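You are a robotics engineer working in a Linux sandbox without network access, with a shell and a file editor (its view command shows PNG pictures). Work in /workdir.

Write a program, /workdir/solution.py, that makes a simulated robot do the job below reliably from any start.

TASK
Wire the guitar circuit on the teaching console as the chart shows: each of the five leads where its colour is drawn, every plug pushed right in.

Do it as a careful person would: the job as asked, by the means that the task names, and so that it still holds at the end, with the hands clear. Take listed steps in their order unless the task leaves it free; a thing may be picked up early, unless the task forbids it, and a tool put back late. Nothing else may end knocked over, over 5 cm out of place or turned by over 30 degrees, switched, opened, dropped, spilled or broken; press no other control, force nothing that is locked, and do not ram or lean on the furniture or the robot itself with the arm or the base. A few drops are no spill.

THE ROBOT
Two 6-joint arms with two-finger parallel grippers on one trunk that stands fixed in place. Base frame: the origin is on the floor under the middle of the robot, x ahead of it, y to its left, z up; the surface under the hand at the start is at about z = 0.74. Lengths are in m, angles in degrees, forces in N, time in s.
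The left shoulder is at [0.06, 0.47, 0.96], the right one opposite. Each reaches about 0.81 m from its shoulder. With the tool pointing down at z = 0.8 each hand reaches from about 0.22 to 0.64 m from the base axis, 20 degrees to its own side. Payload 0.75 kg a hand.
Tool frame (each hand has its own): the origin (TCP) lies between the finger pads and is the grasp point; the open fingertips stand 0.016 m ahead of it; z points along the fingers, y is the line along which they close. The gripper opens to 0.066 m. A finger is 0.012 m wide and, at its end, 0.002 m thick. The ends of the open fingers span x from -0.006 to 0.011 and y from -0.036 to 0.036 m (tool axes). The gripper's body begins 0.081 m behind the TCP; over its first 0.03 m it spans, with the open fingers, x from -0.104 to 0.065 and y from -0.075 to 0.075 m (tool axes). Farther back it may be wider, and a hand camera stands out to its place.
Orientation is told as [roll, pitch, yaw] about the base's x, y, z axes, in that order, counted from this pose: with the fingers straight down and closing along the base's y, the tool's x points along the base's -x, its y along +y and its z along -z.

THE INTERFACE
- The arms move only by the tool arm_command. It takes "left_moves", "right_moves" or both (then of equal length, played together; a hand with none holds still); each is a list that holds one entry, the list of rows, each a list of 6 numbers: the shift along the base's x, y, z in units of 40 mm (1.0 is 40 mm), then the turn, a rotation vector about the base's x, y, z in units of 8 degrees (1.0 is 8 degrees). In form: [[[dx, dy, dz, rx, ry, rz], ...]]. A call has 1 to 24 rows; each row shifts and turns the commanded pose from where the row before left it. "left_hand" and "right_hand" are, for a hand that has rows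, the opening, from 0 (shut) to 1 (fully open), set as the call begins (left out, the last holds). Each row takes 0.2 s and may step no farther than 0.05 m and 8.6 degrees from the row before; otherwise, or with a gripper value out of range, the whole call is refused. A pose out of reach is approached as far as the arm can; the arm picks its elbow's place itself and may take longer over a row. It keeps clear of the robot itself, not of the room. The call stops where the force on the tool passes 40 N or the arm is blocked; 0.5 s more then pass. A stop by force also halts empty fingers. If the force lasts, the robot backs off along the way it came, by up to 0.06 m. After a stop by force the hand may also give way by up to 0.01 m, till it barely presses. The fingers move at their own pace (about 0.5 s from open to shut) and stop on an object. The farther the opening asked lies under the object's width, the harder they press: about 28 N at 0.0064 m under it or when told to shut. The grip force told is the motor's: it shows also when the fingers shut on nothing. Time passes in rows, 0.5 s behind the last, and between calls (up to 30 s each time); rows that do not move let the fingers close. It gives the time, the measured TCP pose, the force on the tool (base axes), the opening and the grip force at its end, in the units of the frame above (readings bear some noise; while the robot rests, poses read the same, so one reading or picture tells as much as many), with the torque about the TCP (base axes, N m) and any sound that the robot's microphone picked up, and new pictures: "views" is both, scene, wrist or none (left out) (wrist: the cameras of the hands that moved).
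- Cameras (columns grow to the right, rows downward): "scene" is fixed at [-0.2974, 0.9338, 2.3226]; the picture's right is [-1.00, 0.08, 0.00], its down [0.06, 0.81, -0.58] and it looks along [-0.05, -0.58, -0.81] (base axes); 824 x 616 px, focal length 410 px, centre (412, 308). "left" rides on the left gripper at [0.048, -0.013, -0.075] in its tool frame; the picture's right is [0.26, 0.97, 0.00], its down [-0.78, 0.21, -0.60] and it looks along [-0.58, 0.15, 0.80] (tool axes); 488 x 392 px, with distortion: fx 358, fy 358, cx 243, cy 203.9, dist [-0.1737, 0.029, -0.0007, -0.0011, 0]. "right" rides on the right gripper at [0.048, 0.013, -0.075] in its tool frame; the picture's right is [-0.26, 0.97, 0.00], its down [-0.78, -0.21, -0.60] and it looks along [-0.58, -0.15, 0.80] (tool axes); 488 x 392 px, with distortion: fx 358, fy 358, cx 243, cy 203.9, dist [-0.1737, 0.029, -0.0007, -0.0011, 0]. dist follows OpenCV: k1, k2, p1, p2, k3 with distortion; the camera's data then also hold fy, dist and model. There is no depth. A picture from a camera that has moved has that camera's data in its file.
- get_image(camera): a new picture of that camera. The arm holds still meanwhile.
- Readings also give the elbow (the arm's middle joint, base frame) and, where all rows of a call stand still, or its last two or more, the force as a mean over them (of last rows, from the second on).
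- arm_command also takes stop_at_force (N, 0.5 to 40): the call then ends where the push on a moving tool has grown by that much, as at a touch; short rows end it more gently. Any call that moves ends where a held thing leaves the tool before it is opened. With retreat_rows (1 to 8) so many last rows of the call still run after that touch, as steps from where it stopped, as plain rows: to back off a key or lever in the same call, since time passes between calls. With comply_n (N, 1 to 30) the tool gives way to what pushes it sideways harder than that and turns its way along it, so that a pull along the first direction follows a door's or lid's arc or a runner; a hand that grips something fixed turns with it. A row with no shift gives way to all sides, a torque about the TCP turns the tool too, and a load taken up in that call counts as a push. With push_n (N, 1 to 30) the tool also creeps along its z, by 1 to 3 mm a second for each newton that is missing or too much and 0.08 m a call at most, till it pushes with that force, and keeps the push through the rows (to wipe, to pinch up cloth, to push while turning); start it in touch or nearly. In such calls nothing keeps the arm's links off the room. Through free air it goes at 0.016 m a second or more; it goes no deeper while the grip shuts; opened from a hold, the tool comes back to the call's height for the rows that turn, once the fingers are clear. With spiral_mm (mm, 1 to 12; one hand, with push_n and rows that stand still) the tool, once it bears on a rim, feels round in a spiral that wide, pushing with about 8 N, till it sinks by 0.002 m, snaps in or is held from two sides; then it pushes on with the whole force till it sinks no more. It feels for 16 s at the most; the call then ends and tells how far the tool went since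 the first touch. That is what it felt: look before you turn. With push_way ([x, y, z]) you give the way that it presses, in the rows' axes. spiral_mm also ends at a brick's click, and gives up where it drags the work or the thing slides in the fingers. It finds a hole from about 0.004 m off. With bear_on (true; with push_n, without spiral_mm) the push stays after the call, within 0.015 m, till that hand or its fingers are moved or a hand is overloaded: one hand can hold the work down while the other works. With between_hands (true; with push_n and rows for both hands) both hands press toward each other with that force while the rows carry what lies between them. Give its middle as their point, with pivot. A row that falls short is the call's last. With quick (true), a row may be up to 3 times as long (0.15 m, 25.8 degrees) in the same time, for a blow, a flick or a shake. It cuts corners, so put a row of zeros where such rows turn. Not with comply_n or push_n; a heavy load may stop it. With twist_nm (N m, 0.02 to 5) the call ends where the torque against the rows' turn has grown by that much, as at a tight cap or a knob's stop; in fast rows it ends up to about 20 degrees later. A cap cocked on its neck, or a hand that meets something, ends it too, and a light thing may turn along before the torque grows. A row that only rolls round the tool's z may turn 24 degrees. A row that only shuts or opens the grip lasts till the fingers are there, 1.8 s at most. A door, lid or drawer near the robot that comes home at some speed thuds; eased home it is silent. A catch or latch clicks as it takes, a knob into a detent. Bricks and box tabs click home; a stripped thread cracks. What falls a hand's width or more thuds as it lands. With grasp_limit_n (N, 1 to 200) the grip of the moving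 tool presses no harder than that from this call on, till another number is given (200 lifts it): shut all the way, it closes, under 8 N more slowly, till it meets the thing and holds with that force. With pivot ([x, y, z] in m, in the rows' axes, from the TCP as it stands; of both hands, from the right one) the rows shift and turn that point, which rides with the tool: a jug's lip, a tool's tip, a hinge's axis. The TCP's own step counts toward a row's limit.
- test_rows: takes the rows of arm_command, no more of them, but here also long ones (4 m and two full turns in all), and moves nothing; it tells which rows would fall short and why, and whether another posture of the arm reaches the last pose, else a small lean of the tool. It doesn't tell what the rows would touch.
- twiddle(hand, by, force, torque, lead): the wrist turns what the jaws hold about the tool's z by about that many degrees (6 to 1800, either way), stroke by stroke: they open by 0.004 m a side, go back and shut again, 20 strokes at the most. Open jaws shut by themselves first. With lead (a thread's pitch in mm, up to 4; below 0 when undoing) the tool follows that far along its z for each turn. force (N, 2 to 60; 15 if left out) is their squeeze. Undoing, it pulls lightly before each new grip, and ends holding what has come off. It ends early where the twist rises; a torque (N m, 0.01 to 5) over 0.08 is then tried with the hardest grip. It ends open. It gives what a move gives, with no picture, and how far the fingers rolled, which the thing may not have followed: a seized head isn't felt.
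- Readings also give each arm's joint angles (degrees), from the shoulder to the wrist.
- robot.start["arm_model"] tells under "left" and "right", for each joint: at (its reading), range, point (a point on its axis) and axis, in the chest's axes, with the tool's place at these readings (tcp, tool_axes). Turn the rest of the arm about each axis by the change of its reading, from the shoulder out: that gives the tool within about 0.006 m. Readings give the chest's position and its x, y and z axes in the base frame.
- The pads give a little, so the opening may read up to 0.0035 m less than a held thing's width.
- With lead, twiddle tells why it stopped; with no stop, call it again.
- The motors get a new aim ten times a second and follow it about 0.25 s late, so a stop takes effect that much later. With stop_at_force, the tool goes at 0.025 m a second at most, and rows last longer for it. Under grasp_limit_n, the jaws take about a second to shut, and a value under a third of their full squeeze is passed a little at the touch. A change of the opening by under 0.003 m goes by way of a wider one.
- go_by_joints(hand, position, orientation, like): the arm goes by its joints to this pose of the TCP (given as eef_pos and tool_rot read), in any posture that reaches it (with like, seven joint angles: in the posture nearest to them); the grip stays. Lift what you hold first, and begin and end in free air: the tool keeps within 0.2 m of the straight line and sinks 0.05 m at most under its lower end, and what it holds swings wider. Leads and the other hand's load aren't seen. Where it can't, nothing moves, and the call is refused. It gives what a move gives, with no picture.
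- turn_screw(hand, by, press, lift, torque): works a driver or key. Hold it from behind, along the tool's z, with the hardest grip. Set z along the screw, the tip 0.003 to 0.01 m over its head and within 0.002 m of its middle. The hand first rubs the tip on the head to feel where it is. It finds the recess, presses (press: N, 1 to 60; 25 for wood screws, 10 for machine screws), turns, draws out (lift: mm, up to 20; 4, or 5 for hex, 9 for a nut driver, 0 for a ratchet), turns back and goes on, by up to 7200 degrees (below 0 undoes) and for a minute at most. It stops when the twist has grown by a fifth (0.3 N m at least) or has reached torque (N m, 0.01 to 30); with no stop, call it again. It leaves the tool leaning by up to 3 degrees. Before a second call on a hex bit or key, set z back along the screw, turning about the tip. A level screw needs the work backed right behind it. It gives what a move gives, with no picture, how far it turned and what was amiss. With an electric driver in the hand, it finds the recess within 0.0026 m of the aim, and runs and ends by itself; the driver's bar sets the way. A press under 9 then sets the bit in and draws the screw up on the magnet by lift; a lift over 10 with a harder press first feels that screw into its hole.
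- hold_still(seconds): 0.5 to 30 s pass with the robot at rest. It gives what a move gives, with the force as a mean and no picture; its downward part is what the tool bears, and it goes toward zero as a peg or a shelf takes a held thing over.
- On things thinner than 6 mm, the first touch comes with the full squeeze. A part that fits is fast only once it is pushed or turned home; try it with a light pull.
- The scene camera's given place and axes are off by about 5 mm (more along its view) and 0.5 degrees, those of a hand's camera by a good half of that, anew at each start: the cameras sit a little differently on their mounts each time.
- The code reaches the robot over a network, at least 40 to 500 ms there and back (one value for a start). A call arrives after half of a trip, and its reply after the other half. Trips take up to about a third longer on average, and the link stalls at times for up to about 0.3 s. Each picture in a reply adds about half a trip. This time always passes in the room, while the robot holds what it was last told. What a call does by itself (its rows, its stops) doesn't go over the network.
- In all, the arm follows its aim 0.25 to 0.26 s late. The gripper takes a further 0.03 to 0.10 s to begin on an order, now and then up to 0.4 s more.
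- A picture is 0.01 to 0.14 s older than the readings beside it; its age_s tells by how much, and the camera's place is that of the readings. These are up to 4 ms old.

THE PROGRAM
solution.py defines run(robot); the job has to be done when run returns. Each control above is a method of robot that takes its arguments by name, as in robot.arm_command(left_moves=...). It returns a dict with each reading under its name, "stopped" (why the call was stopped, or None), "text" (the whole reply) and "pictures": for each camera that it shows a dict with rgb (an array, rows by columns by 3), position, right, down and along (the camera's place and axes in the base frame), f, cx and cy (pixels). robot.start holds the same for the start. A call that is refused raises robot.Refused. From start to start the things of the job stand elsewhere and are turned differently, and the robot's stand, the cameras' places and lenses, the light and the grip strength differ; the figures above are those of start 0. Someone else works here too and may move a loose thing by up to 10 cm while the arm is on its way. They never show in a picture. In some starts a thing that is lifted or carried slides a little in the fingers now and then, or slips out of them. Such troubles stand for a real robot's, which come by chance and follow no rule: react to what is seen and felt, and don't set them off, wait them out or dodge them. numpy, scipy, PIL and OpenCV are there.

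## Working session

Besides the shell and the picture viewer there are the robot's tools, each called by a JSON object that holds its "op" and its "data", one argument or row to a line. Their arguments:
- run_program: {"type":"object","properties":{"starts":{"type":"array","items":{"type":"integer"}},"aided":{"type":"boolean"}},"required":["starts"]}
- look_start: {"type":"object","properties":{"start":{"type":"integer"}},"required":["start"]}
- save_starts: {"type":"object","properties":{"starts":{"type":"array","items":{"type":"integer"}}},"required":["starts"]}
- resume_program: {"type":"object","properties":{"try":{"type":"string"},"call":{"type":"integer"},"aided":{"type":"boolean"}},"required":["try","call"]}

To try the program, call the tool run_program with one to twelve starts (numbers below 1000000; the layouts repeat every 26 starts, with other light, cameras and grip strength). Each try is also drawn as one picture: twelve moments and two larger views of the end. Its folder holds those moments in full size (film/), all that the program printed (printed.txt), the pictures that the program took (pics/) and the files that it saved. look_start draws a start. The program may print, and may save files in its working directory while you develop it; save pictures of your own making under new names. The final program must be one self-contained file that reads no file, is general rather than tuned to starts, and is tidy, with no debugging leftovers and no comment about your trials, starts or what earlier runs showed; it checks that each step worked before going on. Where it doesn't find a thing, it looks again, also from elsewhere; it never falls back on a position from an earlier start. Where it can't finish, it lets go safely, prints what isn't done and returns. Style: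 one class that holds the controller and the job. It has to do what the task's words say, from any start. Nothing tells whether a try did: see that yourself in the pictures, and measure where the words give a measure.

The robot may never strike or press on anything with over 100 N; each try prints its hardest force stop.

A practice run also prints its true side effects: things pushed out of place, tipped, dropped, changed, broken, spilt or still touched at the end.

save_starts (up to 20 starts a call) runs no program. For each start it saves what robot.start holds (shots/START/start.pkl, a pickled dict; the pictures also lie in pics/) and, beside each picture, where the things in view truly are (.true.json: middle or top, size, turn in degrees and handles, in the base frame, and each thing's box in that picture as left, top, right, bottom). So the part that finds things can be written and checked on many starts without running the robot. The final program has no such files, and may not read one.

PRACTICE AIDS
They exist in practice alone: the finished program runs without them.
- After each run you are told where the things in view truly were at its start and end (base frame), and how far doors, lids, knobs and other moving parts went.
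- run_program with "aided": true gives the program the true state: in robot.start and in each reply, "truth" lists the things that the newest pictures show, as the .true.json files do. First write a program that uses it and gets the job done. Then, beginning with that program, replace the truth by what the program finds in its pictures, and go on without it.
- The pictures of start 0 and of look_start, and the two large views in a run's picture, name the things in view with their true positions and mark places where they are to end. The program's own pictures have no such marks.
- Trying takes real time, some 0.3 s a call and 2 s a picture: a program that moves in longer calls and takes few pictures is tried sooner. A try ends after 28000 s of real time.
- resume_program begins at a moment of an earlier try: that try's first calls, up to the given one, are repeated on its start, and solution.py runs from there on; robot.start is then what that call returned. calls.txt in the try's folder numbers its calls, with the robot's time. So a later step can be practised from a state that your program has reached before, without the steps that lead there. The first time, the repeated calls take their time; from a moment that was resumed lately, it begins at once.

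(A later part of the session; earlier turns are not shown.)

```bash
cd /workdir; cat src/e_plans.py src/m_controller.py
```

```text
# ---------------------------------------------------------------- grasps and their order

def cheapest(choices):
    return min(choices, key=lambda choice: choice.cost)


def tool_axes(heading, lean, roll=0.0):
    """Tool axes with the fingers leaning forward along a heading, rolled about that heading."""
    return turn(heading * EZ) @ turn(roll * EX) @ turn(-lean * EY) @ TOOL_DOWN


def grasp_with(lean, skew=0.0, roll=0.0, along=0.0, kind="to plug in"):
    """A way to hold a plug: the fingers' lean, their turn against it, and their place along it."""
    return Record(lean=lean, skew=skew, roll=roll, along=along, aside=0.0, kind=kind,
                  opening=GRASP_OPENING + 0.014 * abs(np.sin(skew)))


def barrel_grasps(lean):
    """Grasps with which a plug can be plugged in, each with its cost."""
    return [(abs(skew) / 20, grasp_with(lean, skew * DEG)) for skew in (0, -15, 15, -30, 30)]


def shifting_grasps():
    """Grasps of barrel, sleeve, cable or pin with which a plug can be laid elsewhere, with their costs."""
    ways = [(lean, skew) for lean in (*LEANS[::2], 0) for skew in (0, -30, 30)] + [(0, 150), (0, 180), (0, 210)]
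    holds = [("by the barrel", 0, 0), ("by the sleeve", 0.3, -21), ("by the cable", 0.6, -34), ("by the pin", 0.8, 28)]
    return [(cost + 0.8 * (not lean) + abs(skew) / 100, grasp_with(lean, skew * DEG, along=along * MM, kind=kind))
            for kind, cost, along in holds for lean, skew in ways]


def grasp_pose(plug, grasp, up=0.0):
    """The tool's pose for taking a plug, or the pose so much higher on the way to it."""
    rot, upright = tool_axes(heading_of(plug) + grasp.skew, grasp.lean, grasp.roll), tool_axes(0, grasp.lean)
    height = 0.001 - PLUG_RADIUS - (FINGER[1:4] @ upright[2]).min()
    offset = [-0.0016 - PAD @ upright[0] - up * np.tan(grasp.lean), grasp.aside, height + up]
    middle = plug.pos + grasp.along * plug.rot[:, 0]
    return np.r_[middle[:2], max(middle[2], PLUG_RADIUS)] + rot @ upright.T @ offset, rot


def landing_pose(plug, landing):
    """The pose in which the fingers' ends just clear the part of the plug that is under them."""
    pos, rot = grasp_pose(plug, landing, OVER_SLEEVE)
    ends = (pos + FINGER[1:3] @ rot.T - plug.pos) @ plug.rot[:, 0]
    return grasp_pose(plug, landing, OVER_BARREL) if np.abs(ends).min() < BARREL_HALF + 0.003 else (pos, rot)


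def landings(in_cable, plug, grasp):
    """Places over a plug where the shut fingers might come down, with how badly cables hinder that."""
    def hindrance(landing, ups, sides):
        ends = np.vstack([np.linspace(FINGER[1], FINGER[2], 5) + side * EY for side in sides])
        points = [pos + ends @ rot.T for pos, rot in (grasp_pose(plug, landing, up) for up in ups)]
        return in_cable(np.array(points)).max(0).mean()

    wide = grasp.opening / 2 + 0.001
    for along in {grasp.along, *np.arange(-36, 31, 6) * MM}:
        landing, slide = changed(grasp, along=along), grasp.along - along
        cost = 1.5 * hindrance(landing, (0.002, 0.006, 0.01), (-wide, wide)) + max(6 * slide, -12 * slide)
        cost += hindrance(landing, (0.012, 0.015), np.linspace(-wide, wide, 7))
        for aside in np.array([0, -5, 5, -9, 9, -13, 13]) * MM:
            landing = changed(landing, aside=aside)
            yield cost + 12 * abs(aside) + 3 * hindrance(landing, np.linspace(0.016, 0.04, 7), (-MM, MM)), landing


def way_out(in_cable, plug):
    """The shift along the bench after which a plug can be lifted without a cable on its pin."""
    axes = settled(plug).rot
    above = points_along(plug, 0.004, TIP_X + 0.006) + np.linspace(0.007, 0.037, 7)[:, None, None] * EZ
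    shifts = [axes @ [-back, aside, 0] for back in np.arange(0, 0.08, 0.015) for aside in (0, -0.015, 0.015)]
    return min(shifts, key=lambda shift: in_cable(above + shift).max(0).mean() + length(shift))


def squared(plug):
    """A plug, given in the tool frame, as the flat pads hold it: in the middle and square to them."""
    along = unit(plug.rot[:, 0] * [1, 0, 1])
    across = EY * np.sign(plug.rot[1, 1])
    return changed(plug, pos=plug.pos * [1, 0, 1], rot=np.c_[along, across, np.cross(along, across)])


@lru_cache
def hand_edges(opening):
    """Points along the edges of the fingers and the gripper's body, in the tool frame."""
    fingers = np.vstack([np.minimum(corners * [1, side, 1], [1, opening / 2 + 0.042, 1]) * [1, side, 1]
                         for side, corners in zip((1, -1), finger_outlines(opening))]).reshape(2, -1, 3)
    body = np.array([[-104, -75, -81], [-104, 75, -81], [65, 75, -81], [65, -75, -81]]) * MM
    return np.vstack([np.linspace(corners, np.roll(corners, -1, 0), 12).reshape(-1, 3)
                      for corners in (*fingers, body)])


def hand_points(opening, pos, rot):
    return pos + hand_edges(opening) @ rot.T


def meets_console(points):
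    """Whether any of the points is in the console or among the controls on it."""
    x, y, z = points.T
    top = CONSOLE_TOP + np.where(x > 0.02, 0.025, 0.005)
    return ((x > -0.003) & (np.abs(y) < CONSOLE_HALF + 0.005) & (z < top)).any()


def gap_to_plug(points, plug, tail=TAIL_X):
    """The least distance of the points from a plug's axis."""
    local = (points - plug.pos) @ plug.rot
    local[:, 0] -= np.clip(local[:, 0], tail, TIP_X)
    return length(local).min()


def cable_between(first, second):
    """About where a lead's cable runs, seen from above, given its two plugs."""
    share = np.linspace(0, 1, 80)[:, None]
    weights = np.hstack([(1 - share) ** 3, 3 * share * (1 - share) ** 2, 3 * share ** 2 * (1 - share), share ** 3])
    for handle in np.arange(0.03, 0.35, 0.01):
        curve = weights @ [(plug.pos + (TAIL_X - reach) * plug.rot[:, 0])[:2]
                           for plug, reach in ((first, 0), (first, handle), (second, handle), (second, 0))]
        if length(np.diff(curve, axis=0)).sum() > CABLE_LENGTH:
            break
    return curve


def covering(ends, plug):
    """How much the cable of the lead with these ends is in the way of grasping a plug, from 0 to 1."""
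    if len(ends) < 2:
        return 0.0
    curve = cable_between(*ends)[12 * (plug is ends[0]):80 - 12 * (plug is ends[1])]
    return float(ramp(length(curve - plug.pos[:2]).min(), 0.04, 0.01))


def tangling(plug, partner, socket, other_socket):
    """The harm in taking a lead's first plug to a socket: crossing the other twists the lead, and
    closing in on the other drags that along."""
    side = np.sign(partner.pos[1] - plug.pos[1])
    crossing = side * (SOCKETS[other_socket] - SOCKETS[socket])[1] < 0
    return 2.0 * crossing + 1.5 * float(ramp(side * (SOCKETS[socket] - plug.pos)[1], 0.005, 0.045))


def best_order(loose, seated, efforts):
    """The move to make first so that few cables come to lie over plugs that are still to be taken.

    A move is a loose plug's number and a socket; efforts tells what each costs by itself.
    Plugs far out to the side go early, before other cables can sweep them off the bench.
    """
    @lru_cache(None)
    def covered(colour, moves):
        sockets = dict(moves)
        ends = [socketed_plug(colour, sockets[i]) if i in sockets else plug
                for i, plug in enumerate(loose) if plug.colour == colour]
        ends += [plug for plug in seated if plug.colour == colour]
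        return np.array([covering(ends, plug) for plug in loose])

    @lru_cache(None)
    def rest(done):
        cover = sum(covered(colour, moves) for colour, moves in zip(TINTS, done)).tolist()
        choices = []
        for lead, moves in enumerate(done):
            for move in options[lead]:
                if all(move[0] != number and move[1] != socket for number, socket in moves):
                    after = (*done[:lead], tuple(sorted(moves + (move,))), *done[lead + 1:])
                    cost = efforts[move] + cover[move[0]] + exposed[move[0]] * sum(map(len, done))
                    choices.append((cost + (not moves) * as_first.get(move, 0) + 0.98 * rest(after)[0], move))
        return min(choices, default=(0, None))

    exposed = [0.3 * float(ramp(abs(plug.pos[1]), 0.22, 0.28)) for plug in loose]
    options = [[move for move in efforts if loose[move[0]].colour == colour] for colour in TINTS]
    as_first = {(number, socket): tangling(loose[number], loose[partner], socket, other)
                for moves in options for (number, socket), (partner, other) in product(moves, moves)
                if number != partner and socket != other}
    return rest(((),) * len(TINTS))[1]


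# ---------------------------------------------------------------- the controller and the job

class Failed(Exception):
    """A step did not work; the text says which."""


def picture_view(picture):
    axes = np.c_[picture["right"], picture["down"], picture["along"]]
    return Record(rgb=picture["rgb"], rot=Rotation.from_matrix(axes).as_matrix(),
                  pos=np.array(picture["position"]), dist=np.array(picture["dist"], float),
                  focal=np.array([picture["f"], picture["fy"]]),
                  centre=np.array([picture["cx"], picture["cy"]]))


def arm_model(start, name):
    model, chest = start["arm_model"][name], np.array(start["chest position"])
    axes = Rotation.from_matrix(np.transpose(start["chest axes"])).as_matrix()
    return Record(axes=unit(np.array(model["axis"])[JOINTS]) @ axes.T,
                  points=np.array(model["point"])[JOINTS] @ axes.T + chest,
                  q0=np.array(model["at"])[JOINTS] * DEG, limits=np.array(model["range"])[JOINTS] * DEG,
                  pos=axes @ model["tcp"] + chest,
                  rot=axes @ Rotation.from_matrix(np.transpose(model["tool_axes"])).as_matrix())


class Wiring:
    """Moves the arms, keeps track of where they truly are, and wires the console."""

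    def __init__(self, robot):
        self.robot = robot
        self.arms = [Record(name=name, side=side, model=arm_model(robot.start, name),
                            offsets=slice(4 + 6 * i, 10 + 6 * i), slack=np.zeros(6), mounts=[],
                            located=False, parked=False, informed=False, plug=None)
                     for i, (name, side) in enumerate(SIDE.items())]
        # The console's place and heading in the base frame, then each arm's joint offsets.
        self.belief = np.r_[0.5, 0, BENCH_Z, np.zeros(13)]
        self.spread = np.diag(np.r_[0.3, 0.3, 0.003, 4 * DEG, JOINT_DOUBT, JOINT_DOUBT] ** 2)
        # The colour that belongs in each socket, the plugs on the bench and those in sockets.
        self.chart, self.loose, self.seated = {}, [], {}
        self.doubtful, self.inspected, self.bench = set(), set(), None
        self.tries, self.setbacks = {colour: Counter() for colour in TINTS}, 0
        self.read(robot.start)
        for arm in self.arms:
            arm.aim = arm.q
            arm.camera = relative(picture_view(robot.start["pictures"][arm.name]),
                                  *forward(arm.model, arm.q)[:2])
            self.calibrate(arm)

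    # ------------------------------------------------------------ where the hands are

    def read(self, reply):
        self.reply = reply
        for arm in self.arms:
            rot = Rotation.from_euler("xyz", reply[f"{arm.name}_tool_rot"], degrees=True).as_matrix()
            angles = np.array(reply[f"{arm.name}_joint angles"])[JOINTS] * DEG
            arm.q = inverse(arm.model, np.array(reply[f"{arm.name}_eef_pos"]), rot @ TOOL_DOWN, angles)[0]
            arm.force = np.array(reply[f"{arm.name}_force"])
            arm.width = reply[f"{arm.name}_width"]

    def pose(self, arm):
        """The tool's true position and axes in the console's frame."""
        pos, rot, _ = forward(arm.model, arm.q + self.belief[arm.offsets])
        back = turn(-self.belief[3] * EZ)
        return back @ (pos - self.belief[:3]), back @ rot

    def joints_for(self, arm, pos, rot, near):
        """Joint readings at which the tool truly has a pose, and whether the arm gets there."""
        ahead, offsets = turn(self.belief[3] * EZ), self.belief[arm.offsets]
        q, reached = inverse(arm.model, self.belief[:3] + ahead @ pos, ahead @ rot, near + offsets)
        return q - offsets, reached

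    def sensitivity(self, arm):
        """How the tool turns and shifts in the console's frame as the belief changes."""
        back, jacobian = turn(-self.belief[3] * EZ), forward(arm.model, arm.q + self.belief[arm.offsets])[2]
        slopes = np.zeros((6, len(self.belief)))
        slopes[3:, :3] = -back
        slopes[:, 3] = -np.r_[EZ, np.cross(EZ, self.pose(arm)[0])]
        slopes[:, arm.offsets] = np.vstack([back @ jacobian[3:], back @ jacobian[:3]])
        return slopes

    def calibrate(self, arm):
        """Fit the camera's place on its mount to the open fingers in the newest picture."""
        view = changed(arm.camera, rgb=self.reply["pictures"][arm.name]["rgb"])
        pos, share = fit_mount(view, arm.width)
        if share > 0.5:
            arm.mounts.append(pos)
            arm.camera.pos = np.median(arm.mounts, axis=0)

    def view(self, arm):
        """The hand's newest picture in the console's frame, with what fingers and plugs hide."""
        view = changed(arm.camera, rgb=self.reply["pictures"][arm.name]["rgb"])
        view.fingers = finger_mask(view, arm.width)
        view = placed(view, *self.pose(arm))
        plugs = list(self.seated.values()) + ([self.held(arm)] if arm.plug else [])
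        view.hidden = view.fingers | plug_mask(view, plugs, 3)
        view.maps = colour_maps(view)
        return view

    def held(self, arm):
        """The plug in the hand, in the console's frame."""
        return placed(arm.plug, *self.pose(arm))

    def locate(self, arm):
        """Find the console anywhere in the newest picture, and so the hand's place before it."""
        view, known = self.view(arm), any(each.located for each in self.arms)
        found = find_console(placed(view, self.belief[:3], turn(self.belief[3] * EZ)), view.hidden,
                             view.pos if known else None)
        if found is None:
            return False
        if not known:
            self.belief[:2] += (view.pos - found.pos)[:2]
            view = self.view(arm)
        rot = found.rot @ view.rot.T
        lever = self.pose(arm)[0] - view.pos
        twist = np.r_[turn_between(view.rot, found.rot), found.pos + rot @ lever - view.pos - lever]
        slopes = self.sensitivity(arm)
        noise = np.diag([1.5 * DEG] * 3 + [0.006] * 3) ** 2
        gain = self.spread @ slopes.T @ np.linalg.inv(slopes @ self.spread @ slopes.T + noise)
        self.belief += gain @ twist
        self.spread -= gain @ slopes @ self.spread
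        arm.located = True
        return True

    def align(self, arm):
        """Correct the belief by the socket face in the newest picture; tells whether it was seen."""
        view, slopes = self.view(arm), self.sensitivity(arm)
        before = slopes @ self.spread @ slopes.T + PICTURE_NOISE
        fit = align_face(view, view.hidden, self.pose(arm)[0], before)
        if fit:
            gain = self.spread @ slopes.T @ np.linalg.inv(before)
            self.belief += gain @ fit.twist
            self.spread -= gain @ (before - fit.spread) @ gain.T
        return fit is not None

    # ------------------------------------------------------------ moving

    def command(self, arm, aims, **options):
        """Lead the commanded pose through these joint angles, then let the arm come to rest."""
        rows, (pos, rot, _) = [], forward(arm.model, arm.aim)
        for aim in aims:
            next_pos, next_rot, _ = forward(arm.model, aim)
            row = np.r_[(next_pos - pos) / 0.04, turn_between(rot, next_rot) / (8 * DEG)]
            parts = int(max(length(row[:3]), length(row[3:]))) + 1
            rows += [(row / parts).tolist()] * parts
            pos, rot = next_pos, next_rot
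        rows.append([0.0] * 6)
        before, lead = arm.q, arm.aim - arm.q
        for first in range(0, len(rows), MOST_ROWS):
            last = options if first + MOST_ROWS >= len(rows) else {**options, "views": "none"}
            self.read(self.robot.arm_command(**{f"{arm.name}_moves": [rows[first:first + MOST_ROWS]]}, **last))
            if self.reply["stopped"] or "out of reach" in self.reply["text"]:
                arm.aim, arm.slack = arm.q, np.zeros(6)
                raise Failed(f"the {arm.name} arm was stopped")
        arm.aim = aims[-1]
        arm.slack = np.clip(arm.slack + (arm.aim - arm.q - lead) / JOINT_PLAY, -1, 1)
        self.spread[arm.offsets, arm.offsets] += np.diag(JOINT_DRIFT ** 2 * (length(arm.q - before) + 0.02))

    def move(self, arm, pos, rot, opening=None, look=False, pace=0.03):
        """Go straight to a pose, taking up each joint's play; with look, take a picture there."""
        start, start_rot = self.pose(arm)
        swing = turn_between(start_rot, rot)
        steps = int(max(length(pos - start) / pace, length(swing) / (6 * DEG))) + 1
        q, slack, aims, before = arm.q, arm.slack, [], arm.q
        for share in np.arange(1, steps + 1) / steps:
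            goal, reached = self.joints_for(arm, start + share * (pos - start), turn(share * swing) @ start_rot, q)
            if not reached:
                raise Failed(f"the {arm.name} arm cannot reach its goal")
            way = np.clip((goal - q) * steps / (0.06 * DEG), -1, 1)
            q, slack = goal, slack + np.abs(way) * (np.sign(way) - slack)
            aims.append(q + arm.aim - arm.q + (slack - arm.slack) * JOINT_PLAY)
        options = {} if opening is None else {f"{arm.name}_hand": opening / FULL_OPENING}
        self.command(arm, aims, views="wrist" if look else "none", **options)
        arm.slack = np.where(way * (arm.q - before) > 0.15 * DEG, np.sign(way), arm.slack)

    def nudge(self, arm, shift, swing=np.zeros(3), look=False):
        """Shift and turn the commanded pose a little, in the console's axes."""
        ahead = turn(self.belief[3] * EZ)
        pos, rot, _ = forward(arm.model, arm.aim)
        aim, reached = inverse(arm.model, pos + ahead @ shift, turn(ahead @ swing) @ rot, arm.aim)
        if not reached:
            raise Failed(f"the {arm.name} arm cannot reach its goal")
        self.command(arm, [aim], views="wrist" if look else "none")
```

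```bash
cd /workdir; cat src/n_job.py
```

```text
    def grip(self, arm, opening):
        """Set the fingers' opening with the arm at rest."""
        for _ in range(3):
            with suppress(Failed):
                return self.command(arm, [arm.aim], **{f"{arm.name}_hand": opening / FULL_OPENING})
        raise Failed(f"the {arm.name} fingers are blocked")

    def travel(self, arm, pos, rot, **options):
        """Take the raised hand to a pose, with the other hand out of its way."""
        for other in self.arms:
            if other is not arm and not other.parked:
                self.park(other)
        arm.parked = False
        self.move(arm, pos, rot, pace=0.04, **options)

    def park(self, arm):
        back = turn(-self.belief[3] * EZ)
        self.move(arm, back @ (PARKING * [1, arm.side, 1] - self.belief[:3]), back @ tool_axes(0, 10 * DEG),
                  pace=0.04)
        arm.parked = True

    def bring_tip(self, arm, tip, rot, **options):
        """Move the held plug so that it has these axes and its tip is at this place."""
        tool_rot = rot @ arm.plug.rot.T
        self.move(arm, tip - tool_rot @ tip_of(arm.plug), tool_rot, **options)

    # ------------------------------------------------------------ looking

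    def look_from(self, arm, x, y, z, heading, lean):
        """Take a picture from a lookout, or from as near to it as the arm reaches."""
        pos, rot = np.array([x, arm.side * y, z]), tool_axes(arm.side * heading * DEG, lean * DEG)
        stretch = self.stretch(arm, pos, rot)
        pos -= max(length(stretch) - 0.575, 0) * unit(stretch * [1, 1, 0])
        self.travel(arm, pos, rot, opening=FULL_OPENING, look=True)
        self.calibrate(arm)

    def find_face(self, arm):
        """Align the hand with the console, seeking that afresh if it is not where it is believed."""
        return (arm.located and self.align(arm)) or (self.locate(arm) and self.align(arm))

    def survey(self, arm, lookout):
        """Look over bench and sockets, and bring the lists of plugs up to date."""
        self.look_from(arm, *lookout)
        if self.find_face(arm):
            for socket, plug in self.sockets_seen(arm, self.chart).items():
                if bool(plug) != (socket in self.seated) or (plug and sticking_out(plug) > 0.004):
                    self.seated[socket] = plug or self.seated[socket]
                    self.doubtful.add(socket)
        elif not arm.located:
            return
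        view = self.view(arm)
        missing = Counter(2 * list(TINTS)) - Counter(plug.colour for plug in self.seated.values())
        # A plug that was seen earlier counts for more than a faint sighting, and less than a clear one.
        older = [changed(plug, score=1.3) for plug in self.loose if not in_plain_sight(view, plug)]
        self.loose = []
        for plug in distinct(loose_plugs(view, missing) + older):
            if missing[plug.colour] > 0:
                missing[plug.colour] -= 1
                self.loose.append(plug)
        self.bench, arm.informed = view, True

    def sockets_seen(self, arm, sockets):
        """For those of the sockets that the newest picture shows, the plug in each, or None."""
        view = self.view(arm)
        view.hidden = view.fingers
        seen = {socket: plug_in_socket(view, self.chart[socket], socket) for socket in sockets
                if in_plain_sight(view, socketed_plug(None, socket))}
        for socket, plug in seen.items(): note("socket", socket, plug and float(sticking_out(plug) * 1e3))
        return seen

    def is_home(self, arm, socket, tolerance):
        """Whether the newest, close picture shows the socket's plug right in; notes what it shows."""
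        self.align(arm)
        seen = self.sockets_seen(arm, [socket])
        if socket not in seen:
            return False
        if seen[socket] and sticking_out(seen[socket]) > tolerance:
            self.seated[socket] = seen[socket]
            return False
        if not seen[socket]:
            del self.seated[socket]
        self.doubtful.discard(socket)
        return socket in self.seated

    def get_bearings(self):
        """Find the console with both hands, and read the chart."""
        self.find_face(self.arms[0])
        for lookout, arm in product([OVERVIEW] + BENCH_LOOKOUTS, self.arms):
            if lookout is OVERVIEW or not arm.located:
                self.survey(arm, lookout)
        if not all(arm.located for arm in self.arms):
            raise Failed("the console cannot be found")
        for lookout, arm in product(CHART_LOOKOUTS, self.arms[::-1]):
            self.look_from(arm, *lookout)
            self.chart = read_chart(self.view(arm)) or {}
            if self.chart:
                return
        raise Failed("the chart cannot be read")

    def search(self):
        """Look from more and more places till a plug that can be taken is seen."""
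        for lookout, arm in product(BENCH_LOOKOUTS, sorted(self.arms, key=lambda arm: arm.parked)):
            self.survey(arm, lookout)
            if self.doubtful or self.plan():
                return True
        return False

    # ------------------------------------------------------------ planning

    def stretch(self, arm, pos, rot):
        """The way from the shoulder to the wrist at a pose."""
        wrist = self.belief[:3] + turn(self.belief[3] * EZ) @ (pos - 0.2 * rot[:, 2])
        return wrist - arm.model.points[1]

    def strain(self, arm, pos, rot):
        """The cost of working at a pose: it grows as the arm stretches or the wrist straightens."""
        stretch = length(self.stretch(arm, pos, rot))
        if stretch > 0.59 or rot[1, 1] < np.cos(115 * DEG):
            return np.inf
        q, reached = self.joints_for(arm, pos, rot, WORK_POSTURE)
        bend = q[4] * np.cos(q[3]) / DEG
        if not reached or bend < 6 or np.abs(q[:, None] - arm.model.limits).min() < 6 * DEG:
            return np.inf
        return (max(stretch - 0.52, 0) / 0.055) ** 3 + (max(22 - bend, 0) / 12) ** 2

    def crowding(self, plug, grasp):
        """The cost of what the hand comes near as it lands over a plug and closes on it."""
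        points = np.vstack([hand_points(0, *landing_pose(plug, grasp)),
                            hand_points(grasp.opening, *grasp_pose(plug, grasp))])
        if meets_console(points):
            return np.inf
        fixed = [gap_to_plug(points, other, TAIL_X - 0.012) for other in self.seated.values()
                 if length(other.pos - plug.pos) > 0.005]
        free = [gap_to_plug(points, other) for other in self.loose if other is not plug]
        return 4 * ramp(np.array(fixed), 0.012, 0.005).sum() + 0.6 * ramp(np.array(free), 0.01, 0.004).sum()

    def best_grasp(self, arm, plug, grasps):
        """Of these grasps the best for this hand to take a lying plug with, as a step with its cost.

        A way that was tried before for this lead costs more each time, so that others get their turn.
        """
        best = Record(cost=np.inf)
        for cost, grasp in grasps:
            cost += RETRY_COST * self.tries[plug.colour][arm.name, grasp.kind]
            if cost < best.cost:
                cost += self.strain(arm, *grasp_pose(plug, grasp))
            if cost < best.cost:
                best = cheapest([best, Record(cost=cost + self.crowding(plug, grasp), grasp=grasp)])
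        return changed(best, arm=arm, plug=plug)

    def best_roll(self, arm, socket, lean):
        """The best grasp with this hand and lean for plugging into a socket, with its cost."""
        choices, plug = [], socketed_plug(None, socket)
        for roll in -arm.side * np.arange(0, 36, 7) * DEG:
            grasp = grasp_with(lean, roll=roll)
            pos, rot = grasp_pose(plug, grasp)
            cost = max(self.strain(arm, pos + shift, rot) for shift in (0, [-0.085, 0, CARRY_Z - SOCKET_Z]))
            cost += 0.3 * abs(roll) + 0.5 * (LEANS[0] - lean) + self.crowding(plug, grasp)
            choices.append(Record(cost=cost, arm=arm, grasp=grasp))
        return cheapest(choices)

    def best_hand(self, socket):
        return cheapest(self.best_roll(arm, socket, lean) for arm, lean in product(self.arms, LEANS))

    def plan(self):
        """The next step: which hand takes which plug how, into which socket or back to the bench."""
        ways, steps = list(product(self.arms, LEANS)), {}
        rolls = {socket: [self.best_roll(arm, socket, lean) for arm, lean in ways]
                 for socket in self.chart if socket not in self.seated}
        for number, plug in enumerate(self.loose):
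            takes = [self.best_grasp(arm, plug, barrel_grasps(lean)) for arm, lean in ways]
            for socket in (socket for socket in rolls if self.chart[socket] == plug.colour):
                step = cheapest(changed(take, cost=take.cost + put.cost, roll=put.grasp.roll)
                                for take, put in zip(takes, rolls[socket]))
                if step.cost > RELAY_COST:
                    relay = cheapest(self.best_grasp(arm, plug, shifting_grasps()) for arm in self.arms)
                    step = cheapest([step, changed(relay, cost=relay.cost + RELAY_COST, roll=None)])
                if step.cost < np.inf:
                    steps[number, socket] = changed(step, socket=socket)
        efforts = {move: step.cost for move, step in steps.items()}
        return steps.get(best_order(self.loose, list(self.seated.values()), efforts))

    def free_place(self, arm, socket):
        """Where to lay the held plug so that it is easy to take on to its socket."""
        taker, held, view = self.best_hand(socket), self.held(arm), self.bench
        hand = relative(Record(pos=np.zeros(3), rot=np.eye(3)), arm.plug.pos, arm.plug.rot)
        best = Record(cost=np.inf, place=lying_plug(held.colour, *held.pos[:2], heading_of(held)))
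        for heading, x, y in product(np.array([0, -35, 35, -75, 75]) * DEG, (-0.1, -0.125, -0.075, -0.15),
                                     np.arange(-0.24, 0.25, 0.015)):
            place = lying_plug(held.colour, x, y, heading)
            axis = points_along(place)
            around = np.vstack([axis + place.rot @ [0, side, up] for side in (-0.012, 0, 0.012) for up in (0, 0.02)])
            cost = 1.5 * abs(heading) + 3 * length(place.pos - held.pos)
            cost += 6 * sample(view.maps["besides", held.colour], project(view, around), outside=0.2).mean()
            cost += sum(2 * ramp(gap_to_plug(axis, other), 0.035, 0.012) for other in self.loose)
            cost += sum(ramp(abs(y - other.pos[1]), 0.03, 0.01) for other in self.seated.values())
            if cost < best.cost and length(turn_between(held.rot, place.rot)) < 120 * DEG:
                laying = placed(hand, place.pos, place.rot)
                cost += self.strain(arm, laying.pos, laying.rot)
                cost += min(self.strain(taker.arm, *grasp_pose(place, grasp_with(taker.grasp.lean))), 5)
                best = cheapest([best, Record(cost=cost, place=place)])
        return best.place

    # ------------------------------------------------------------ picking up

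    def examine(self, arm, plug, grasp):
        """Look at a loose plug from both sides; gives it as it lies, and a finder of the cables round it."""
        views = []
        for aside in (0.022 * arm.side, -0.022 * arm.side):
            poses = [grasp_pose(plug, changed(grasp, along=-0.006, aside=aside), up) for up in (0.06, 0.08, 0.1)]
            pose = next((pose for pose in poses if not meets_console(hand_points(FULL_OPENING, *pose))), poses[-1])
            self.travel(arm, *pose, opening=FULL_OPENING, look=True)
            believed = self.pose(arm)
            self.align(arm)
            views = [placed(relative(view, *believed), *self.pose(arm)) for view in views] + [self.view(arm)]
        plug = closely_seen(views, plug)
        note("hover", vars(plug))
        if plug.barrel < 0.4 or plug.barrel + plug.sleeve < 0.7:
            raise Failed(f"the {plug.colour} plug is no longer there")
        return plug, cable_finder(views, plug)

    def pick(self, arm, plug, grasp):
        """Take a loose plug and lift it.

        The fingers come down shut and open only just over the plug, so that cables which pass
        there are parted and stay outside the grip.
        """
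        self.loose = [other for other in self.loose if other is not plug]
        plug, in_cable = self.examine(arm, plug, grasp)
        landing = cheapest(Record(cost=cost + self.crowding(plug, landing), grasp=landing)
                           for cost, landing in landings(in_cable, plug, grasp)).grasp
        way = way_out(in_cable, plug)
        note("landing", landing.along * 1e3, landing.aside * 1e3, str(way * 1e3))
        self.move(arm, *grasp_pose(plug, landing, max(self.pose(arm)[0][2] - 0.025, 0.05)), opening=0.001)
        self.move(arm, *landing_pose(plug, landing), pace=0.015)
        landing = changed(landing, aside=0.0)
        self.move(arm, *landing_pose(plug, landing), opening=grasp.opening, look=True)
        self.align(arm)
        nearer = refound(self.view(arm), variants(plug, swings=(-8, 0, 8)), 0.009,
                         own_spread(plug.rot, (3, 1, 5), (3, 3, 1)))
        note("near", vars(nearer))
        if nearer.barrel > 0.35:
            shifted, plug = length(nearer.pos - plug.pos) > 0.003, nearer
            if shifted:
                self.move(arm, *landing_pose(plug, landing))
        self.move(arm, *grasp_pose(plug, landing, 0.005), pace=0.01)
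        if abs(landing.along - grasp.along) > 0.004:
            self.move(arm, *grasp_pose(plug, landing, 0.001), pace=0.01)
        self.move(arm, *grasp_pose(plug, grasp), pace=0.008)
        note("grasp", self.pose(arm)[0] - grasp_pose(plug, grasp)[0])
        self.close_on(arm, plug, 0.001 if grasp.along else 0.0105, 0.0145)
        self.lift(arm, way)

    def close_on(self, arm, plug, narrowest, widest):
        self.grip(arm, 0)
        if not narrowest < arm.width < widest:
            raise Failed(f"the fingers did not get a clean hold of the {plug.colour} plug")
        arm.plug = squared(relative(plug, *self.pose(arm)))

    def lift(self, arm, way=np.zeros(3)):
        """Raise the held plug, first drawing it this way from under cables, and from under the sockets."""
        plug, (pos, rot) = self.held(arm), self.pose(arm)
        for share in (1, 0.7, 0.4, 0):
            shift = share * way
            shift[0] = min(shift[0], -0.055 - points_along(plug)[:, 0].max())
            if self.strain(arm, pos + shift + 0.004 * EZ, rot) < np.inf:
                break
        if length(shift) > 0.003:
            self.move(arm, pos + shift + 0.004 * EZ, rot, pace=0.012)
        self.move(arm, pos + shift + (CARRY_Z - plug.pos[2]) * EZ, rot, look=True, pace=0.015)
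        if arm.width < 0.001:
            raise Failed(f"the {plug.colour} plug slipped out")

    def watch_plug(self, arm, reach=0.006):
        """Find how the plug sits between the fingers in the newest picture, and align the hand."""
        if arm.width < 0.009:
            raise Failed(f"the {arm.plug.colour} plug slipped out")
        view = self.view(arm)
        view.hidden = np.zeros_like(view.hidden)
        guess = placed(squared(arm.plug), *self.pose(arm))
        trials = variants(guess, range(-12, 13, 3), spins=SPINS if arm.width > 0.0126 else (0,))
        plug = refound(view, trials, reach, own_spread(guess.rot, (2, 4, 0.7), (3, 0.3, 2)))
        arm.plug = relative(plug, *self.pose(arm))
        self.align(arm)
        note("held", vars(arm.plug))
        along, _, up = (PAD - arm.plug.pos) @ arm.plug.rot
        if plug.barrel < 0.45 or plug.sleeve < 0.25 or not (-0.012 < along < 0.005 and abs(up) < 0.008):
            raise Failed(f"the {plug.colour} plug sits badly between the fingers")
        if snagged(view, plug) > 0.7:
            raise Failed(f"a cable is caught on the {plug.colour} plug")

    def lay_down(self, arm, place):
        self.bring_tip(arm, np.r_[tip_of(place)[:2], CARRY_Z], place.rot, pace=0.02)
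        self.bring_tip(arm, tip_of(place) + 0.001 * EZ, place.rot, pace=0.015)
        self.let_go(arm)

    def let_go(self, arm):
        """Open the fingers a little and draw the hand away along them."""
        self.grip(arm, max(0.023, arm.width + 0.004))
        arm.plug = None
        pos, rot = self.pose(arm)
        self.move(arm, pos - (0.05 if pos[2] > SOCKET_Z else 0.07) * rot[:, 2], rot, look=True, pace=0.015)

    # ------------------------------------------------------------ plugging in

    def approach(self, arm, hole, rot, stations):
        for gap, rise in stations:
            self.bring_tip(arm, hole + [-gap, 0, rise], rot, look=True, pace=0.01)
            self.watch_plug(arm)
            note("tip", tip_of(self.held(arm)) - hole, turn_between(rot, self.held(arm).rot))

    def enter(self, arm, hole, rot):
        """Creep the tip into a hole, steering all the way; tells the force read in free motion, or None."""
        forces, behind = [], 0
        for _ in range(25):
            tip = tip_of(self.held(arm))
            error = (tip - hole) * [0, 1, 1]
            if tip[0] > 0.007:
                return np.median(forces[-5:], axis=0)
            if behind > 0.005 or (tip[0] > -0.0015 and length(error) > 0.003):
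                break
            step = np.interp(length(error), [0.0007, 0.002], [0.0015, 0.0006]) if tip[0] < 0.0025 else 0.002
            self.nudge(arm, step * EX - (0.7 if tip[0] < 0.002 else 0.4) * error)
            behind = max(behind + 0.8 * step - tip_of(self.held(arm))[0] + tip[0], 0) if tip[0] > -0.002 else 0
            forces.append(arm.force)
            note("enter", tip_of(self.held(arm)) - hole, turn_between(rot, self.held(arm).rot), behind * 1e3)
        return None

    def push_home(self, arm, socket, rot, free):
        """Push the held plug in, giving way to side forces, till it goes no farther; then let it go."""
        snapped, still, lead = False, 0, arm.aim - arm.q
        outward = unit((forward(arm.model, arm.q)[0] - arm.model.points[1]) * [1, 1, 0])
        give = (np.diag([0.8, 0.8, 0.6]) - 0.68 * np.outer(outward, outward)) * MM
        for _ in range(50):
            plug = self.held(arm)
            shift = give @ ((arm.force - free) * [0, 1, 1])
            shift[0] = min(shift[0] + 0.002, 0.004) * ramp(length(arm.force), 35, 25)
            with suppress(Failed):
                self.nudge(arm, shift, 0.7 * turn_between(plug.rot, rot))
            snapped = snapped or "snap" in str(self.reply.get("heard"))
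            note("push", tip_of(self.held(arm)) - SOCKETS[socket], turn_between(rot, self.held(arm).rot), snapped)
            still = still + 1 if (self.held(arm).pos - plug.pos)[0] < 0.0003 else 0
            if arm.width < 0.009 or still >= (1 if snapped else 10):
                break
        self.seated[socket] = changed(self.held(arm), pos=socketed_plug(None, socket).pos, rot=rot)
        self.doubtful.add(socket)
        self.command(arm, [arm.q + lead])
        self.let_go(arm)
        if not self.is_home(arm, socket, 0.0015 if snapped else 0.001):
            raise Failed(f"the {self.chart[socket]} plug is not seen right in")

    def plug_in(self, arm, socket, roll):
        hole, rot = SOCKETS[socket], turn(roll * EX)
        self.watch_plug(arm, 0.009)
        self.bring_tip(arm, np.r_[-0.055, hole[1], CARRY_Z], rot, pace=0.02)
        self.approach(arm, hole, rot, [(0.04, 0.012)])
        for aside in ((0, 0), (0, 0), (0, -1.5), (0, 1.5), (1.5, 0), (-1.5, 0)):
            aim = hole + np.r_[0, aside] * MM
            self.approach(arm, aim, rot, [(0.024, 0.004), (0.015, 0.001), (0.008, 0)])
            free = self.enter(arm, aim, rot)
            if free is not None:
                return self.push_home(arm, socket, rot, free)
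            self.nudge(arm, -0.012 * EX)
        raise Failed(f"the {arm.plug.colour} plug does not find its socket")

    def inspect(self, socket):
        """Look closely at the plug in a socket, and push it home if it is not right in."""
        way = self.best_hand(socket)
        arm, grasp = way.arm, way.grasp
        self.travel(arm, *grasp_pose(self.seated[socket], grasp, 0.05), opening=0.04, look=True)
        if not self.is_home(arm, socket, 0.001) and socket in self.seated:
            plug = changed(self.seated[socket], rot=turn(grasp.roll * EX))
            self.move(arm, *grasp_pose(plug, grasp, 0.015), opening=0.024, look=True, pace=0.015)
            self.align(arm)
            for up in (0.005, 0):
                self.move(arm, *grasp_pose(plug, grasp, up), pace=0.01)
            free = arm.force
            self.close_on(arm, plug, 0.0105, 0.016)
            self.push_home(arm, socket, plug.rot, free)
        self.inspected.add(socket)

    # ------------------------------------------------------------ the job

    def take(self, step):
        """Carry out a planned step."""
        begun(self, step)
        self.inspected.clear()
        for arm in self.arms:
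            arm.informed = False
        self.tries[step.plug.colour][step.arm.name, step.grasp.kind] += 1
        self.pick(step.arm, step.plug, step.grasp)
        if step.roll is None:
            self.lay_down(step.arm, self.free_place(step.arm, step.socket))
        else:
            self.plug_in(step.arm, step.socket, step.roll)
            self.tries[step.plug.colour].clear()
            self.setbacks = 0

    def recover(self):
        """After a failed step: put down what is held, and raise the hands."""
        for arm in self.arms:
            with suppress(Failed):
                if arm.plug and arm.width > 0.001 and tip_of(self.held(arm))[0] < 0.005:
                    socket = next(socket for socket, colour in self.chart.items()
                                  if colour == arm.plug.colour and socket not in self.seated)
                    self.lift(arm)
                    self.lay_down(arm, self.free_place(arm, socket))
            if arm.plug or self.pose(arm)[0][2] < CONSOLE_TOP:
                try:
                    self.let_go(arm)
                except Failed:
                    self.read(self.robot.arm_command(**{f"{arm.name}_moves": [[[-0.2, 0, 0.5, 0, 0, 0]] * 4]}))
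                    arm.aim, arm.plug = arm.q, None

    def work(self):
        """Do what is needed next; tells whether anything is left that can be done."""
        unchecked = self.doubtful or (len(self.seated) == len(SOCKETS) and self.seated.keys() - self.inspected)
        if unchecked:
            for socket in sorted(unchecked):
                self.inspect(socket)
            return True
        if len(self.seated) == len(SOCKETS):
            return False
        lookout = BENCH_LOOKOUTS[self.setbacks // 2 % len(BENCH_LOOKOUTS)]
        if not any(arm.informed for arm in self.arms):
            self.survey(min(self.arms, key=lambda arm: arm.parked), lookout)
        step = self.plan()
        for arm in self.arms:
            incomplete = len(self.loose) + len(self.seated) < len(SOCKETS)
            if not arm.informed and (incomplete or (step and step.arm is arm)):
                self.survey(arm, lookout)
                step = self.plan()
        if self.doubtful:
            return True
        if step is None:
            return self.search()
        self.take(step)
        return True

    def wire(self):
        """Do the whole job, and say what is not done."""
        try:
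            self.get_bearings()
        except Failed as trouble:
            print(f"Not done: no lead is plugged in, as {trouble}.")
            return
        for _ in range(MOST_STEPS):
            try:
                if not self.work():
                    break
            except Failed as trouble:
                print(f"  {len(LOG)}: {trouble}")
                self.setbacks += 1
                self.recover()
        for arm in self.arms:
            with suppress(Failed):
                self.park(arm)
        for socket, colour in self.chart.items():
            if socket not in self.seated or socket in self.doubtful:
                print(f"Not done: the {colour} plug is not right in socket {socket + 1} from the left.")
```

```bash
cd /workdir; cat src/d_chart.py; cd dev; cat mk.sh logw.py s5.py ed.py common.py st.py lg.py su.py
```

```text
# ---------------------------------------------------------------- the chart

def straightened(view):
    """The picture free of lens distortion, and the pixels of it that show the room."""
    rows, cols = np.mgrid[-40:view.rgb.shape[0] + 40, -60:view.rgb.shape[1] + 60]
    ways = np.dstack([(np.dstack([cols, rows]) - view.centre) / view.focal, np.ones(rows.shape)])
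    pixels = project(view, view.pos + ways @ view.rot.T)
    return (sample(view.rgb.astype(np.float32), pixels),
            sample((~view.hidden).astype(np.float32), pixels) > 0.99)


def chart_strips(view, rgb, in_sight):
    """Corners of the long dark strips in a picture, clockwise from the top left as the room stands."""
    logs = log_colours(blur(rgb, 0.7))
    paper = blur(cv2.dilate(blur(logs[..., 2], 3), np.ones((61, 61), np.uint8)), 5)
    lit = in_sight & (logs[..., 2] > paper - 0.2)
    tint = length(logs[..., :2] - np.median(logs[lit, :2], axis=0))
    dark = ((logs[..., 2] < paper - 0.5) & (tint < 0.5) & in_sight).astype(np.uint8)
    dark = cv2.morphologyEx(dark, cv2.MORPH_OPEN, disc(1))
    for gap in (3, 4, 2):
        solid = cv2.morphologyEx(dark, cv2.MORPH_CLOSE, disc(gap))
        holes, _ = ndimage.label(solid == 0)
        solid[np.bincount(holes.ravel())[holes] < 250] = 1
        for size in (4, 6):
            thick = cv2.morphologyEx(solid, cv2.MORPH_OPEN, disc(size))
            for outline in cv2.findContours(thick, cv2.RETR_EXTERNAL, cv2.CHAIN_APPROX_NONE)[0]:
                sides = sorted(cv2.minAreaRect(outline)[1])
                if sides[1] > 130 and 3 * sides[0] < sides[1] < 9 * sides[0]:
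                    corners = cv2.approxPolyN(cv2.convexHull(outline).astype(np.float32), 4).reshape(4, 2)
                    left, up = ((corners - corners.mean(0)) @ view.rot[1:, :2].T).T
                    yield corners[np.argsort(-np.arctan2(up, -left))]


def read_chart(view):
    """For each socket the colour that the chart draws to it; None if it cannot be read."""
    rgb, in_sight = straightened(view)
    cell = 30
    flat = np.float32([[0, 0], [10, 0], [10, 2], [0, 2]]) * cell
    for corners in chart_strips(view, rgb, in_sight):
        warp = cv2.getPerspectiveTransform(corners, flat)
        drawn = cv2.warpPerspective(rgb, warp, (10 * cell, 3 * cell))
        # Each drawn lead leaves the strip's lower edge straight under its socket.
        band = np.median(log_colours(drawn[2 * cell + 3:2 * cell + 10]), axis=0)
        band -= np.median(band, axis=0)
        colours = [line_colour(band[i * cell + 4:(i + 1) * cell - 4]) for i in range(10)]
        if all(colours.count(colour) == 2 for colour in TINTS):
            return dict(enumerate(colours))
    return None


def line_colour(profile):
    """The colour of the line that crosses a stretch of paper, given as log colours against it."""
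    tint = profile[length(profile[:, :2]).argmax(), :2]
    if length(tint) < 0.17:
        return "white" if profile[:, 2].min() < -0.06 else None
    return max(TINTS.keys() - {"white"},
               key=lambda colour: unit(np.subtract(TINTS[colour], TINTS["white"])) @ tint)
#!/bin/sh
cd /workdir; cat src/*.py dev/logw.py $1 > solution.py; python3 -c "import ast;ast.parse(open('solution.py').read())"


import pickle, time, copy
np.set_printoptions(suppress=True, precision=2, linewidth=200)
LOG = []
class Spy:
    def __init__(s, robot): s.r = robot; s.start = robot.start; s.Refused = robot.Refused; s.job = None
    def __getattr__(s, name):
        f = getattr(s.r, name)
        def g(**k):
            import sys
            fr = sys._getframe(1); tags = []
            while fr and fr.f_code.co_name != 'run': tags.append(f"{fr.f_code.co_name}:{fr.f_lineno}"); fr = fr.f_back
            j = s.job; pre = None
            if j is not None and LOG: LOG[-1]['post'] = snap(j)
            o = f(**k); LOG.append(dict(call=name, k=k, o=dict(o), tags=tags[::-1], h='left' if 'left_moves' in k or k.get('camera') == 'left' else 'right', tag=tags[min(2, len(tags) - 1)] if tags else '', notes=[])); return o
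        return g
def snap(j):
    return dict(belief=j.belief.copy(), spread=j.spread.copy(), seated=dict(j.seated), loose=list(j.loose), arms=[dict(q=a.q.copy(), aim=a.aim.copy(), slack=a.slack.copy(), cam=a.camera.pos.copy(), camrot=a.camera.rot.copy(), pose=j.pose(a), plug=a.plug and dict(vars(a.plug))) for a in j.arms])
def note(*a):
    if LOG: LOG[-1]['notes'].append(a)
def save(spy):
    if spy.job is not None and LOG: LOG[-1]['post'] = snap(spy.job)
    pickle.dump(dict(start=dict(spy.start), log=LOG), open('log.pkl', 'wb'))
def begun(j,s):
    note("step",s.plug.colour,s.socket)
    print(len(LOG),f"{s.arm.name[0]}{s.plug.colour[0].upper()}{s.socket if s.roll is not None else '~'}",end=' ')
def run(robot):
    spy = Spy(robot); t0=time.time()
    try:
        j = spy.job = Wiring(spy); j.wire(); print('|',len(j.seated),round(time.time()-t0))
    finally: save(spy)
def sub(f,a,b):
    f='/workdir/'+f; s=open(f).read(); assert s.count(a)==1,(f,a,s.count(a)); open(f,'w').write(s.replace(a,b))
def between(f,a,b,new):
    f='/workdir/'+f; s=open(f).read(); i=s.index(a); k=s.index(b,i) if b else len(s); open(f,'w').write(s[:i]+new+s[k:])
import sys,pickle,json,time,glob
sys.path.insert(0,'/workdir/dev')
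SRC=''.join(open(f).read() for f in sorted(glob.glob('/workdir/src/*.py'))); open('/tmp/all.py','w').write(SRC); exec(compile(SRC,'/tmp/all.py','exec'))
def note(*a): pass
from show import mont,lab
np.set_printoptions(suppress=True,precision=2,linewidth=200)
def toolR(rpy): return Rotation.from_euler('xyz',rpy,degrees=True).as_matrix()@TOOL_DOWN
def mkview(P): return Record(rgb=P['rgb'],rot=Rotation.from_matrix(np.c_[P['right'],P['down'],P['along']]).as_matrix(),pos=np.array(P['position']),focal=np.array([P['f'],P['fy']]),centre=np.array([P['cx'],P['cy']]),dist=np.array(P['dist'],float))
def toolview(o,h):
    v=mkview(o['pictures'][h]); Rt=toolR(o[h+'_tool_rot']); v.pos=Rt.T@(v.pos-o[h+'_eef_pos']); v.rot=Rt.T@v.rot; return v
def shot(s): return pickle.load(open(f'/workdir/shots/{s}/start.pkl','rb'))
def load(run): return pickle.load(open(f'/workdir/runs/{run}/log.pkl','rb'))
def logview(e,h=None):
    h=h or e['h']; a=e['post']['arms'][h=='right']; v=mkview(e['o']['pictures'][h]); v.pos=a['cam']; v.rot=a['camrot']; v.hidden=finger_mask(v,e['o'][h+'_width']); return placed(v,*a['pose'])
def draw(v,plugs,sc=2,text=True):
    im=cv2.resize(v.rgb,None,fx=sc,fy=sc,interpolation=cv2.INTER_CUBIC)
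    for p in plugs:
        for q in project(v,plug_outline(v,R_(p))[0]): cv2.circle(im,tuple(((q+.5)*sc-.5).round().astype(int)),1,(255,0,255),-1)
    return im
def tplugs(T,org):
    return [(t['name'][:-5],np.array(t['centre'])-org,t['yaw']+90,t) for t in T if t['name'].endswith(' plug') and t['name'][:-5] in TINTS]
def R_(d): return Record(**{'spin':0.0,**(d if isinstance(d,dict) else vars(d))})
def fullview(e,seated=True):
    v=logview(e); v.fingers=v.hidden; a=e['post']['arms'][e['h']=='right']
    ps=[R_(p) for p in e['post']['seated'].values()]*seated+([placed(R_(a['plug']),*a['pose'])] if a['plug'] else [])
    v.hidden=v.fingers|plug_mask(v,ps,3); v.maps=colour_maps(v); return v
from common import *
# python3 st.py RUN lo hi ncols scale : per step: survey, hover 2, near, lift pictures
L=load(sys.argv[1])['log']; ims=[]; sc=float(sys.argv[5]); lo,hi=int(sys.argv[2]),min(int(sys.argv[3]),len(L))
def pic(i,ps=()):
    e=L[i]; v=logview(e); v.rgb=(255*(v.rgb/255.)**.8).astype(np.uint8)
    im=cv2.rotate(draw(v,[p for p in ps if (p.pos-v.pos)@v.rot[:,2]>.05]),cv2.ROTATE_180)[150:]
    return lab(cv2.resize(im,None,fx=sc/2,fy=sc/2,interpolation=cv2.INTER_AREA),f"{i} {e['h'][0]} {[t.split(':')[0] for t in e['tags'][:-2]][-1]}",False)
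for i in range(lo,hi):
    e=L[i]; has=e['h'] in (e['o'].get('pictures') or {}); ks=[n[0] for n in e['notes']]
    if not has: continue
    a=e['post']['arms'][e['h']=='right']
    if 'step' in ks: ims.append(pic(i,e['post']['loose']))
    elif 'hover' in ks or 'near' in ks: ims.append(pic(i,[R_(n[1]) for n in e['notes'] if n[0] in('hover','near')]))
    elif 'lift' in str(e['tags']): ims.append(pic(i,[placed(R_(a['plug']),*a['pose'])] if a['plug'] else []))
    elif 'let_go' in str(e['tags']) and 'push_home' not in str(e['tags']): ims.append(pic(i))
mont(ims,int(sys.argv[4]),'v.png')
from common import *
import sys
def fmt(n):
    out=[]
    for a in n:
        if isinstance(a,dict):
            out.append(f"{a['colour']} {a['pos']*1e3} r{turn_between(tool_axes(0,30*DEG).T if n[0]=='held' else np.eye(3),a['rot'])/DEG} b{a.get('barrel',0):.2f} s{a.get('sleeve',0):.2f}")
        elif isinstance(a,np.ndarray): out.append(str((a*(1e3 if a is n[1] else 1/DEG)).round(1)))
        elif isinstance(a,float): out.append(f'{a:.1f}')
        else: out.append(str(a))
    return ' '.join(out)
def truth_near(e):
    a=e['post']['arms'][e['h']=='right']; p=np.array(e['o'][e['h']+'_eef_pos'])
    T=[t for t in e['o'].get('truth',[]) if t['name'].endswith(' plug') and length(t['centre']-p)<.04]
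    if not T or not a['plug']: return ''
    t=min(T,key=lambda t:length(t['centre']-p)); return f"T{np.array(t['centre'])*1e3} {t['yaw']+90:.0f} {t['tilt']}"
if __name__=='__main__':
    D=load(sys.argv[1]); L=D['log']; idx=eval(sys.argv[2]) if len(sys.argv)>2 else range(len(L))
    for i in idx:
        if i>=len(L): break
        e=L[i]; o=e['o']; h=e['h']
        print(i,h[0],'/'.join(t.split(':')[0] for t in e['tags'][:-2][-2:]),np.array(o[h+'_force']).round(0),round(o[h+'_width']*1e3,1),o.get('heard') or '',o['stopped'] or '',truth_near(e),'|',' ; '.join(fmt(n) for n in e['notes']))
from common import *
# python3 su.py RUN lo hi ncols scale : survey pictures
L=load(sys.argv[1])['log']; ims=[]
for i in range(int(sys.argv[2]),min(int(sys.argv[3]),len(L))):
    e=L[i]
    if 'look_from' in str(e['tags']) and 'park' not in str(e['tags']) and e['h'] in (e['o'].get('pictures') or {}):
        v=logview(e); v.rgb=(255*(v.rgb/255.)**.8).astype(np.uint8); sc=float(sys.argv[5])
        im=cv2.rotate(v.rgb,cv2.ROTATE_180)[130:]
        ims.append(lab(cv2.resize(im,None,fx=sc,fy=sc,interpolation=cv2.INTER_AREA),f"{i} {e['h'][0]}",False))
mont(ims,int(sys.argv[4]),'v.png')
```

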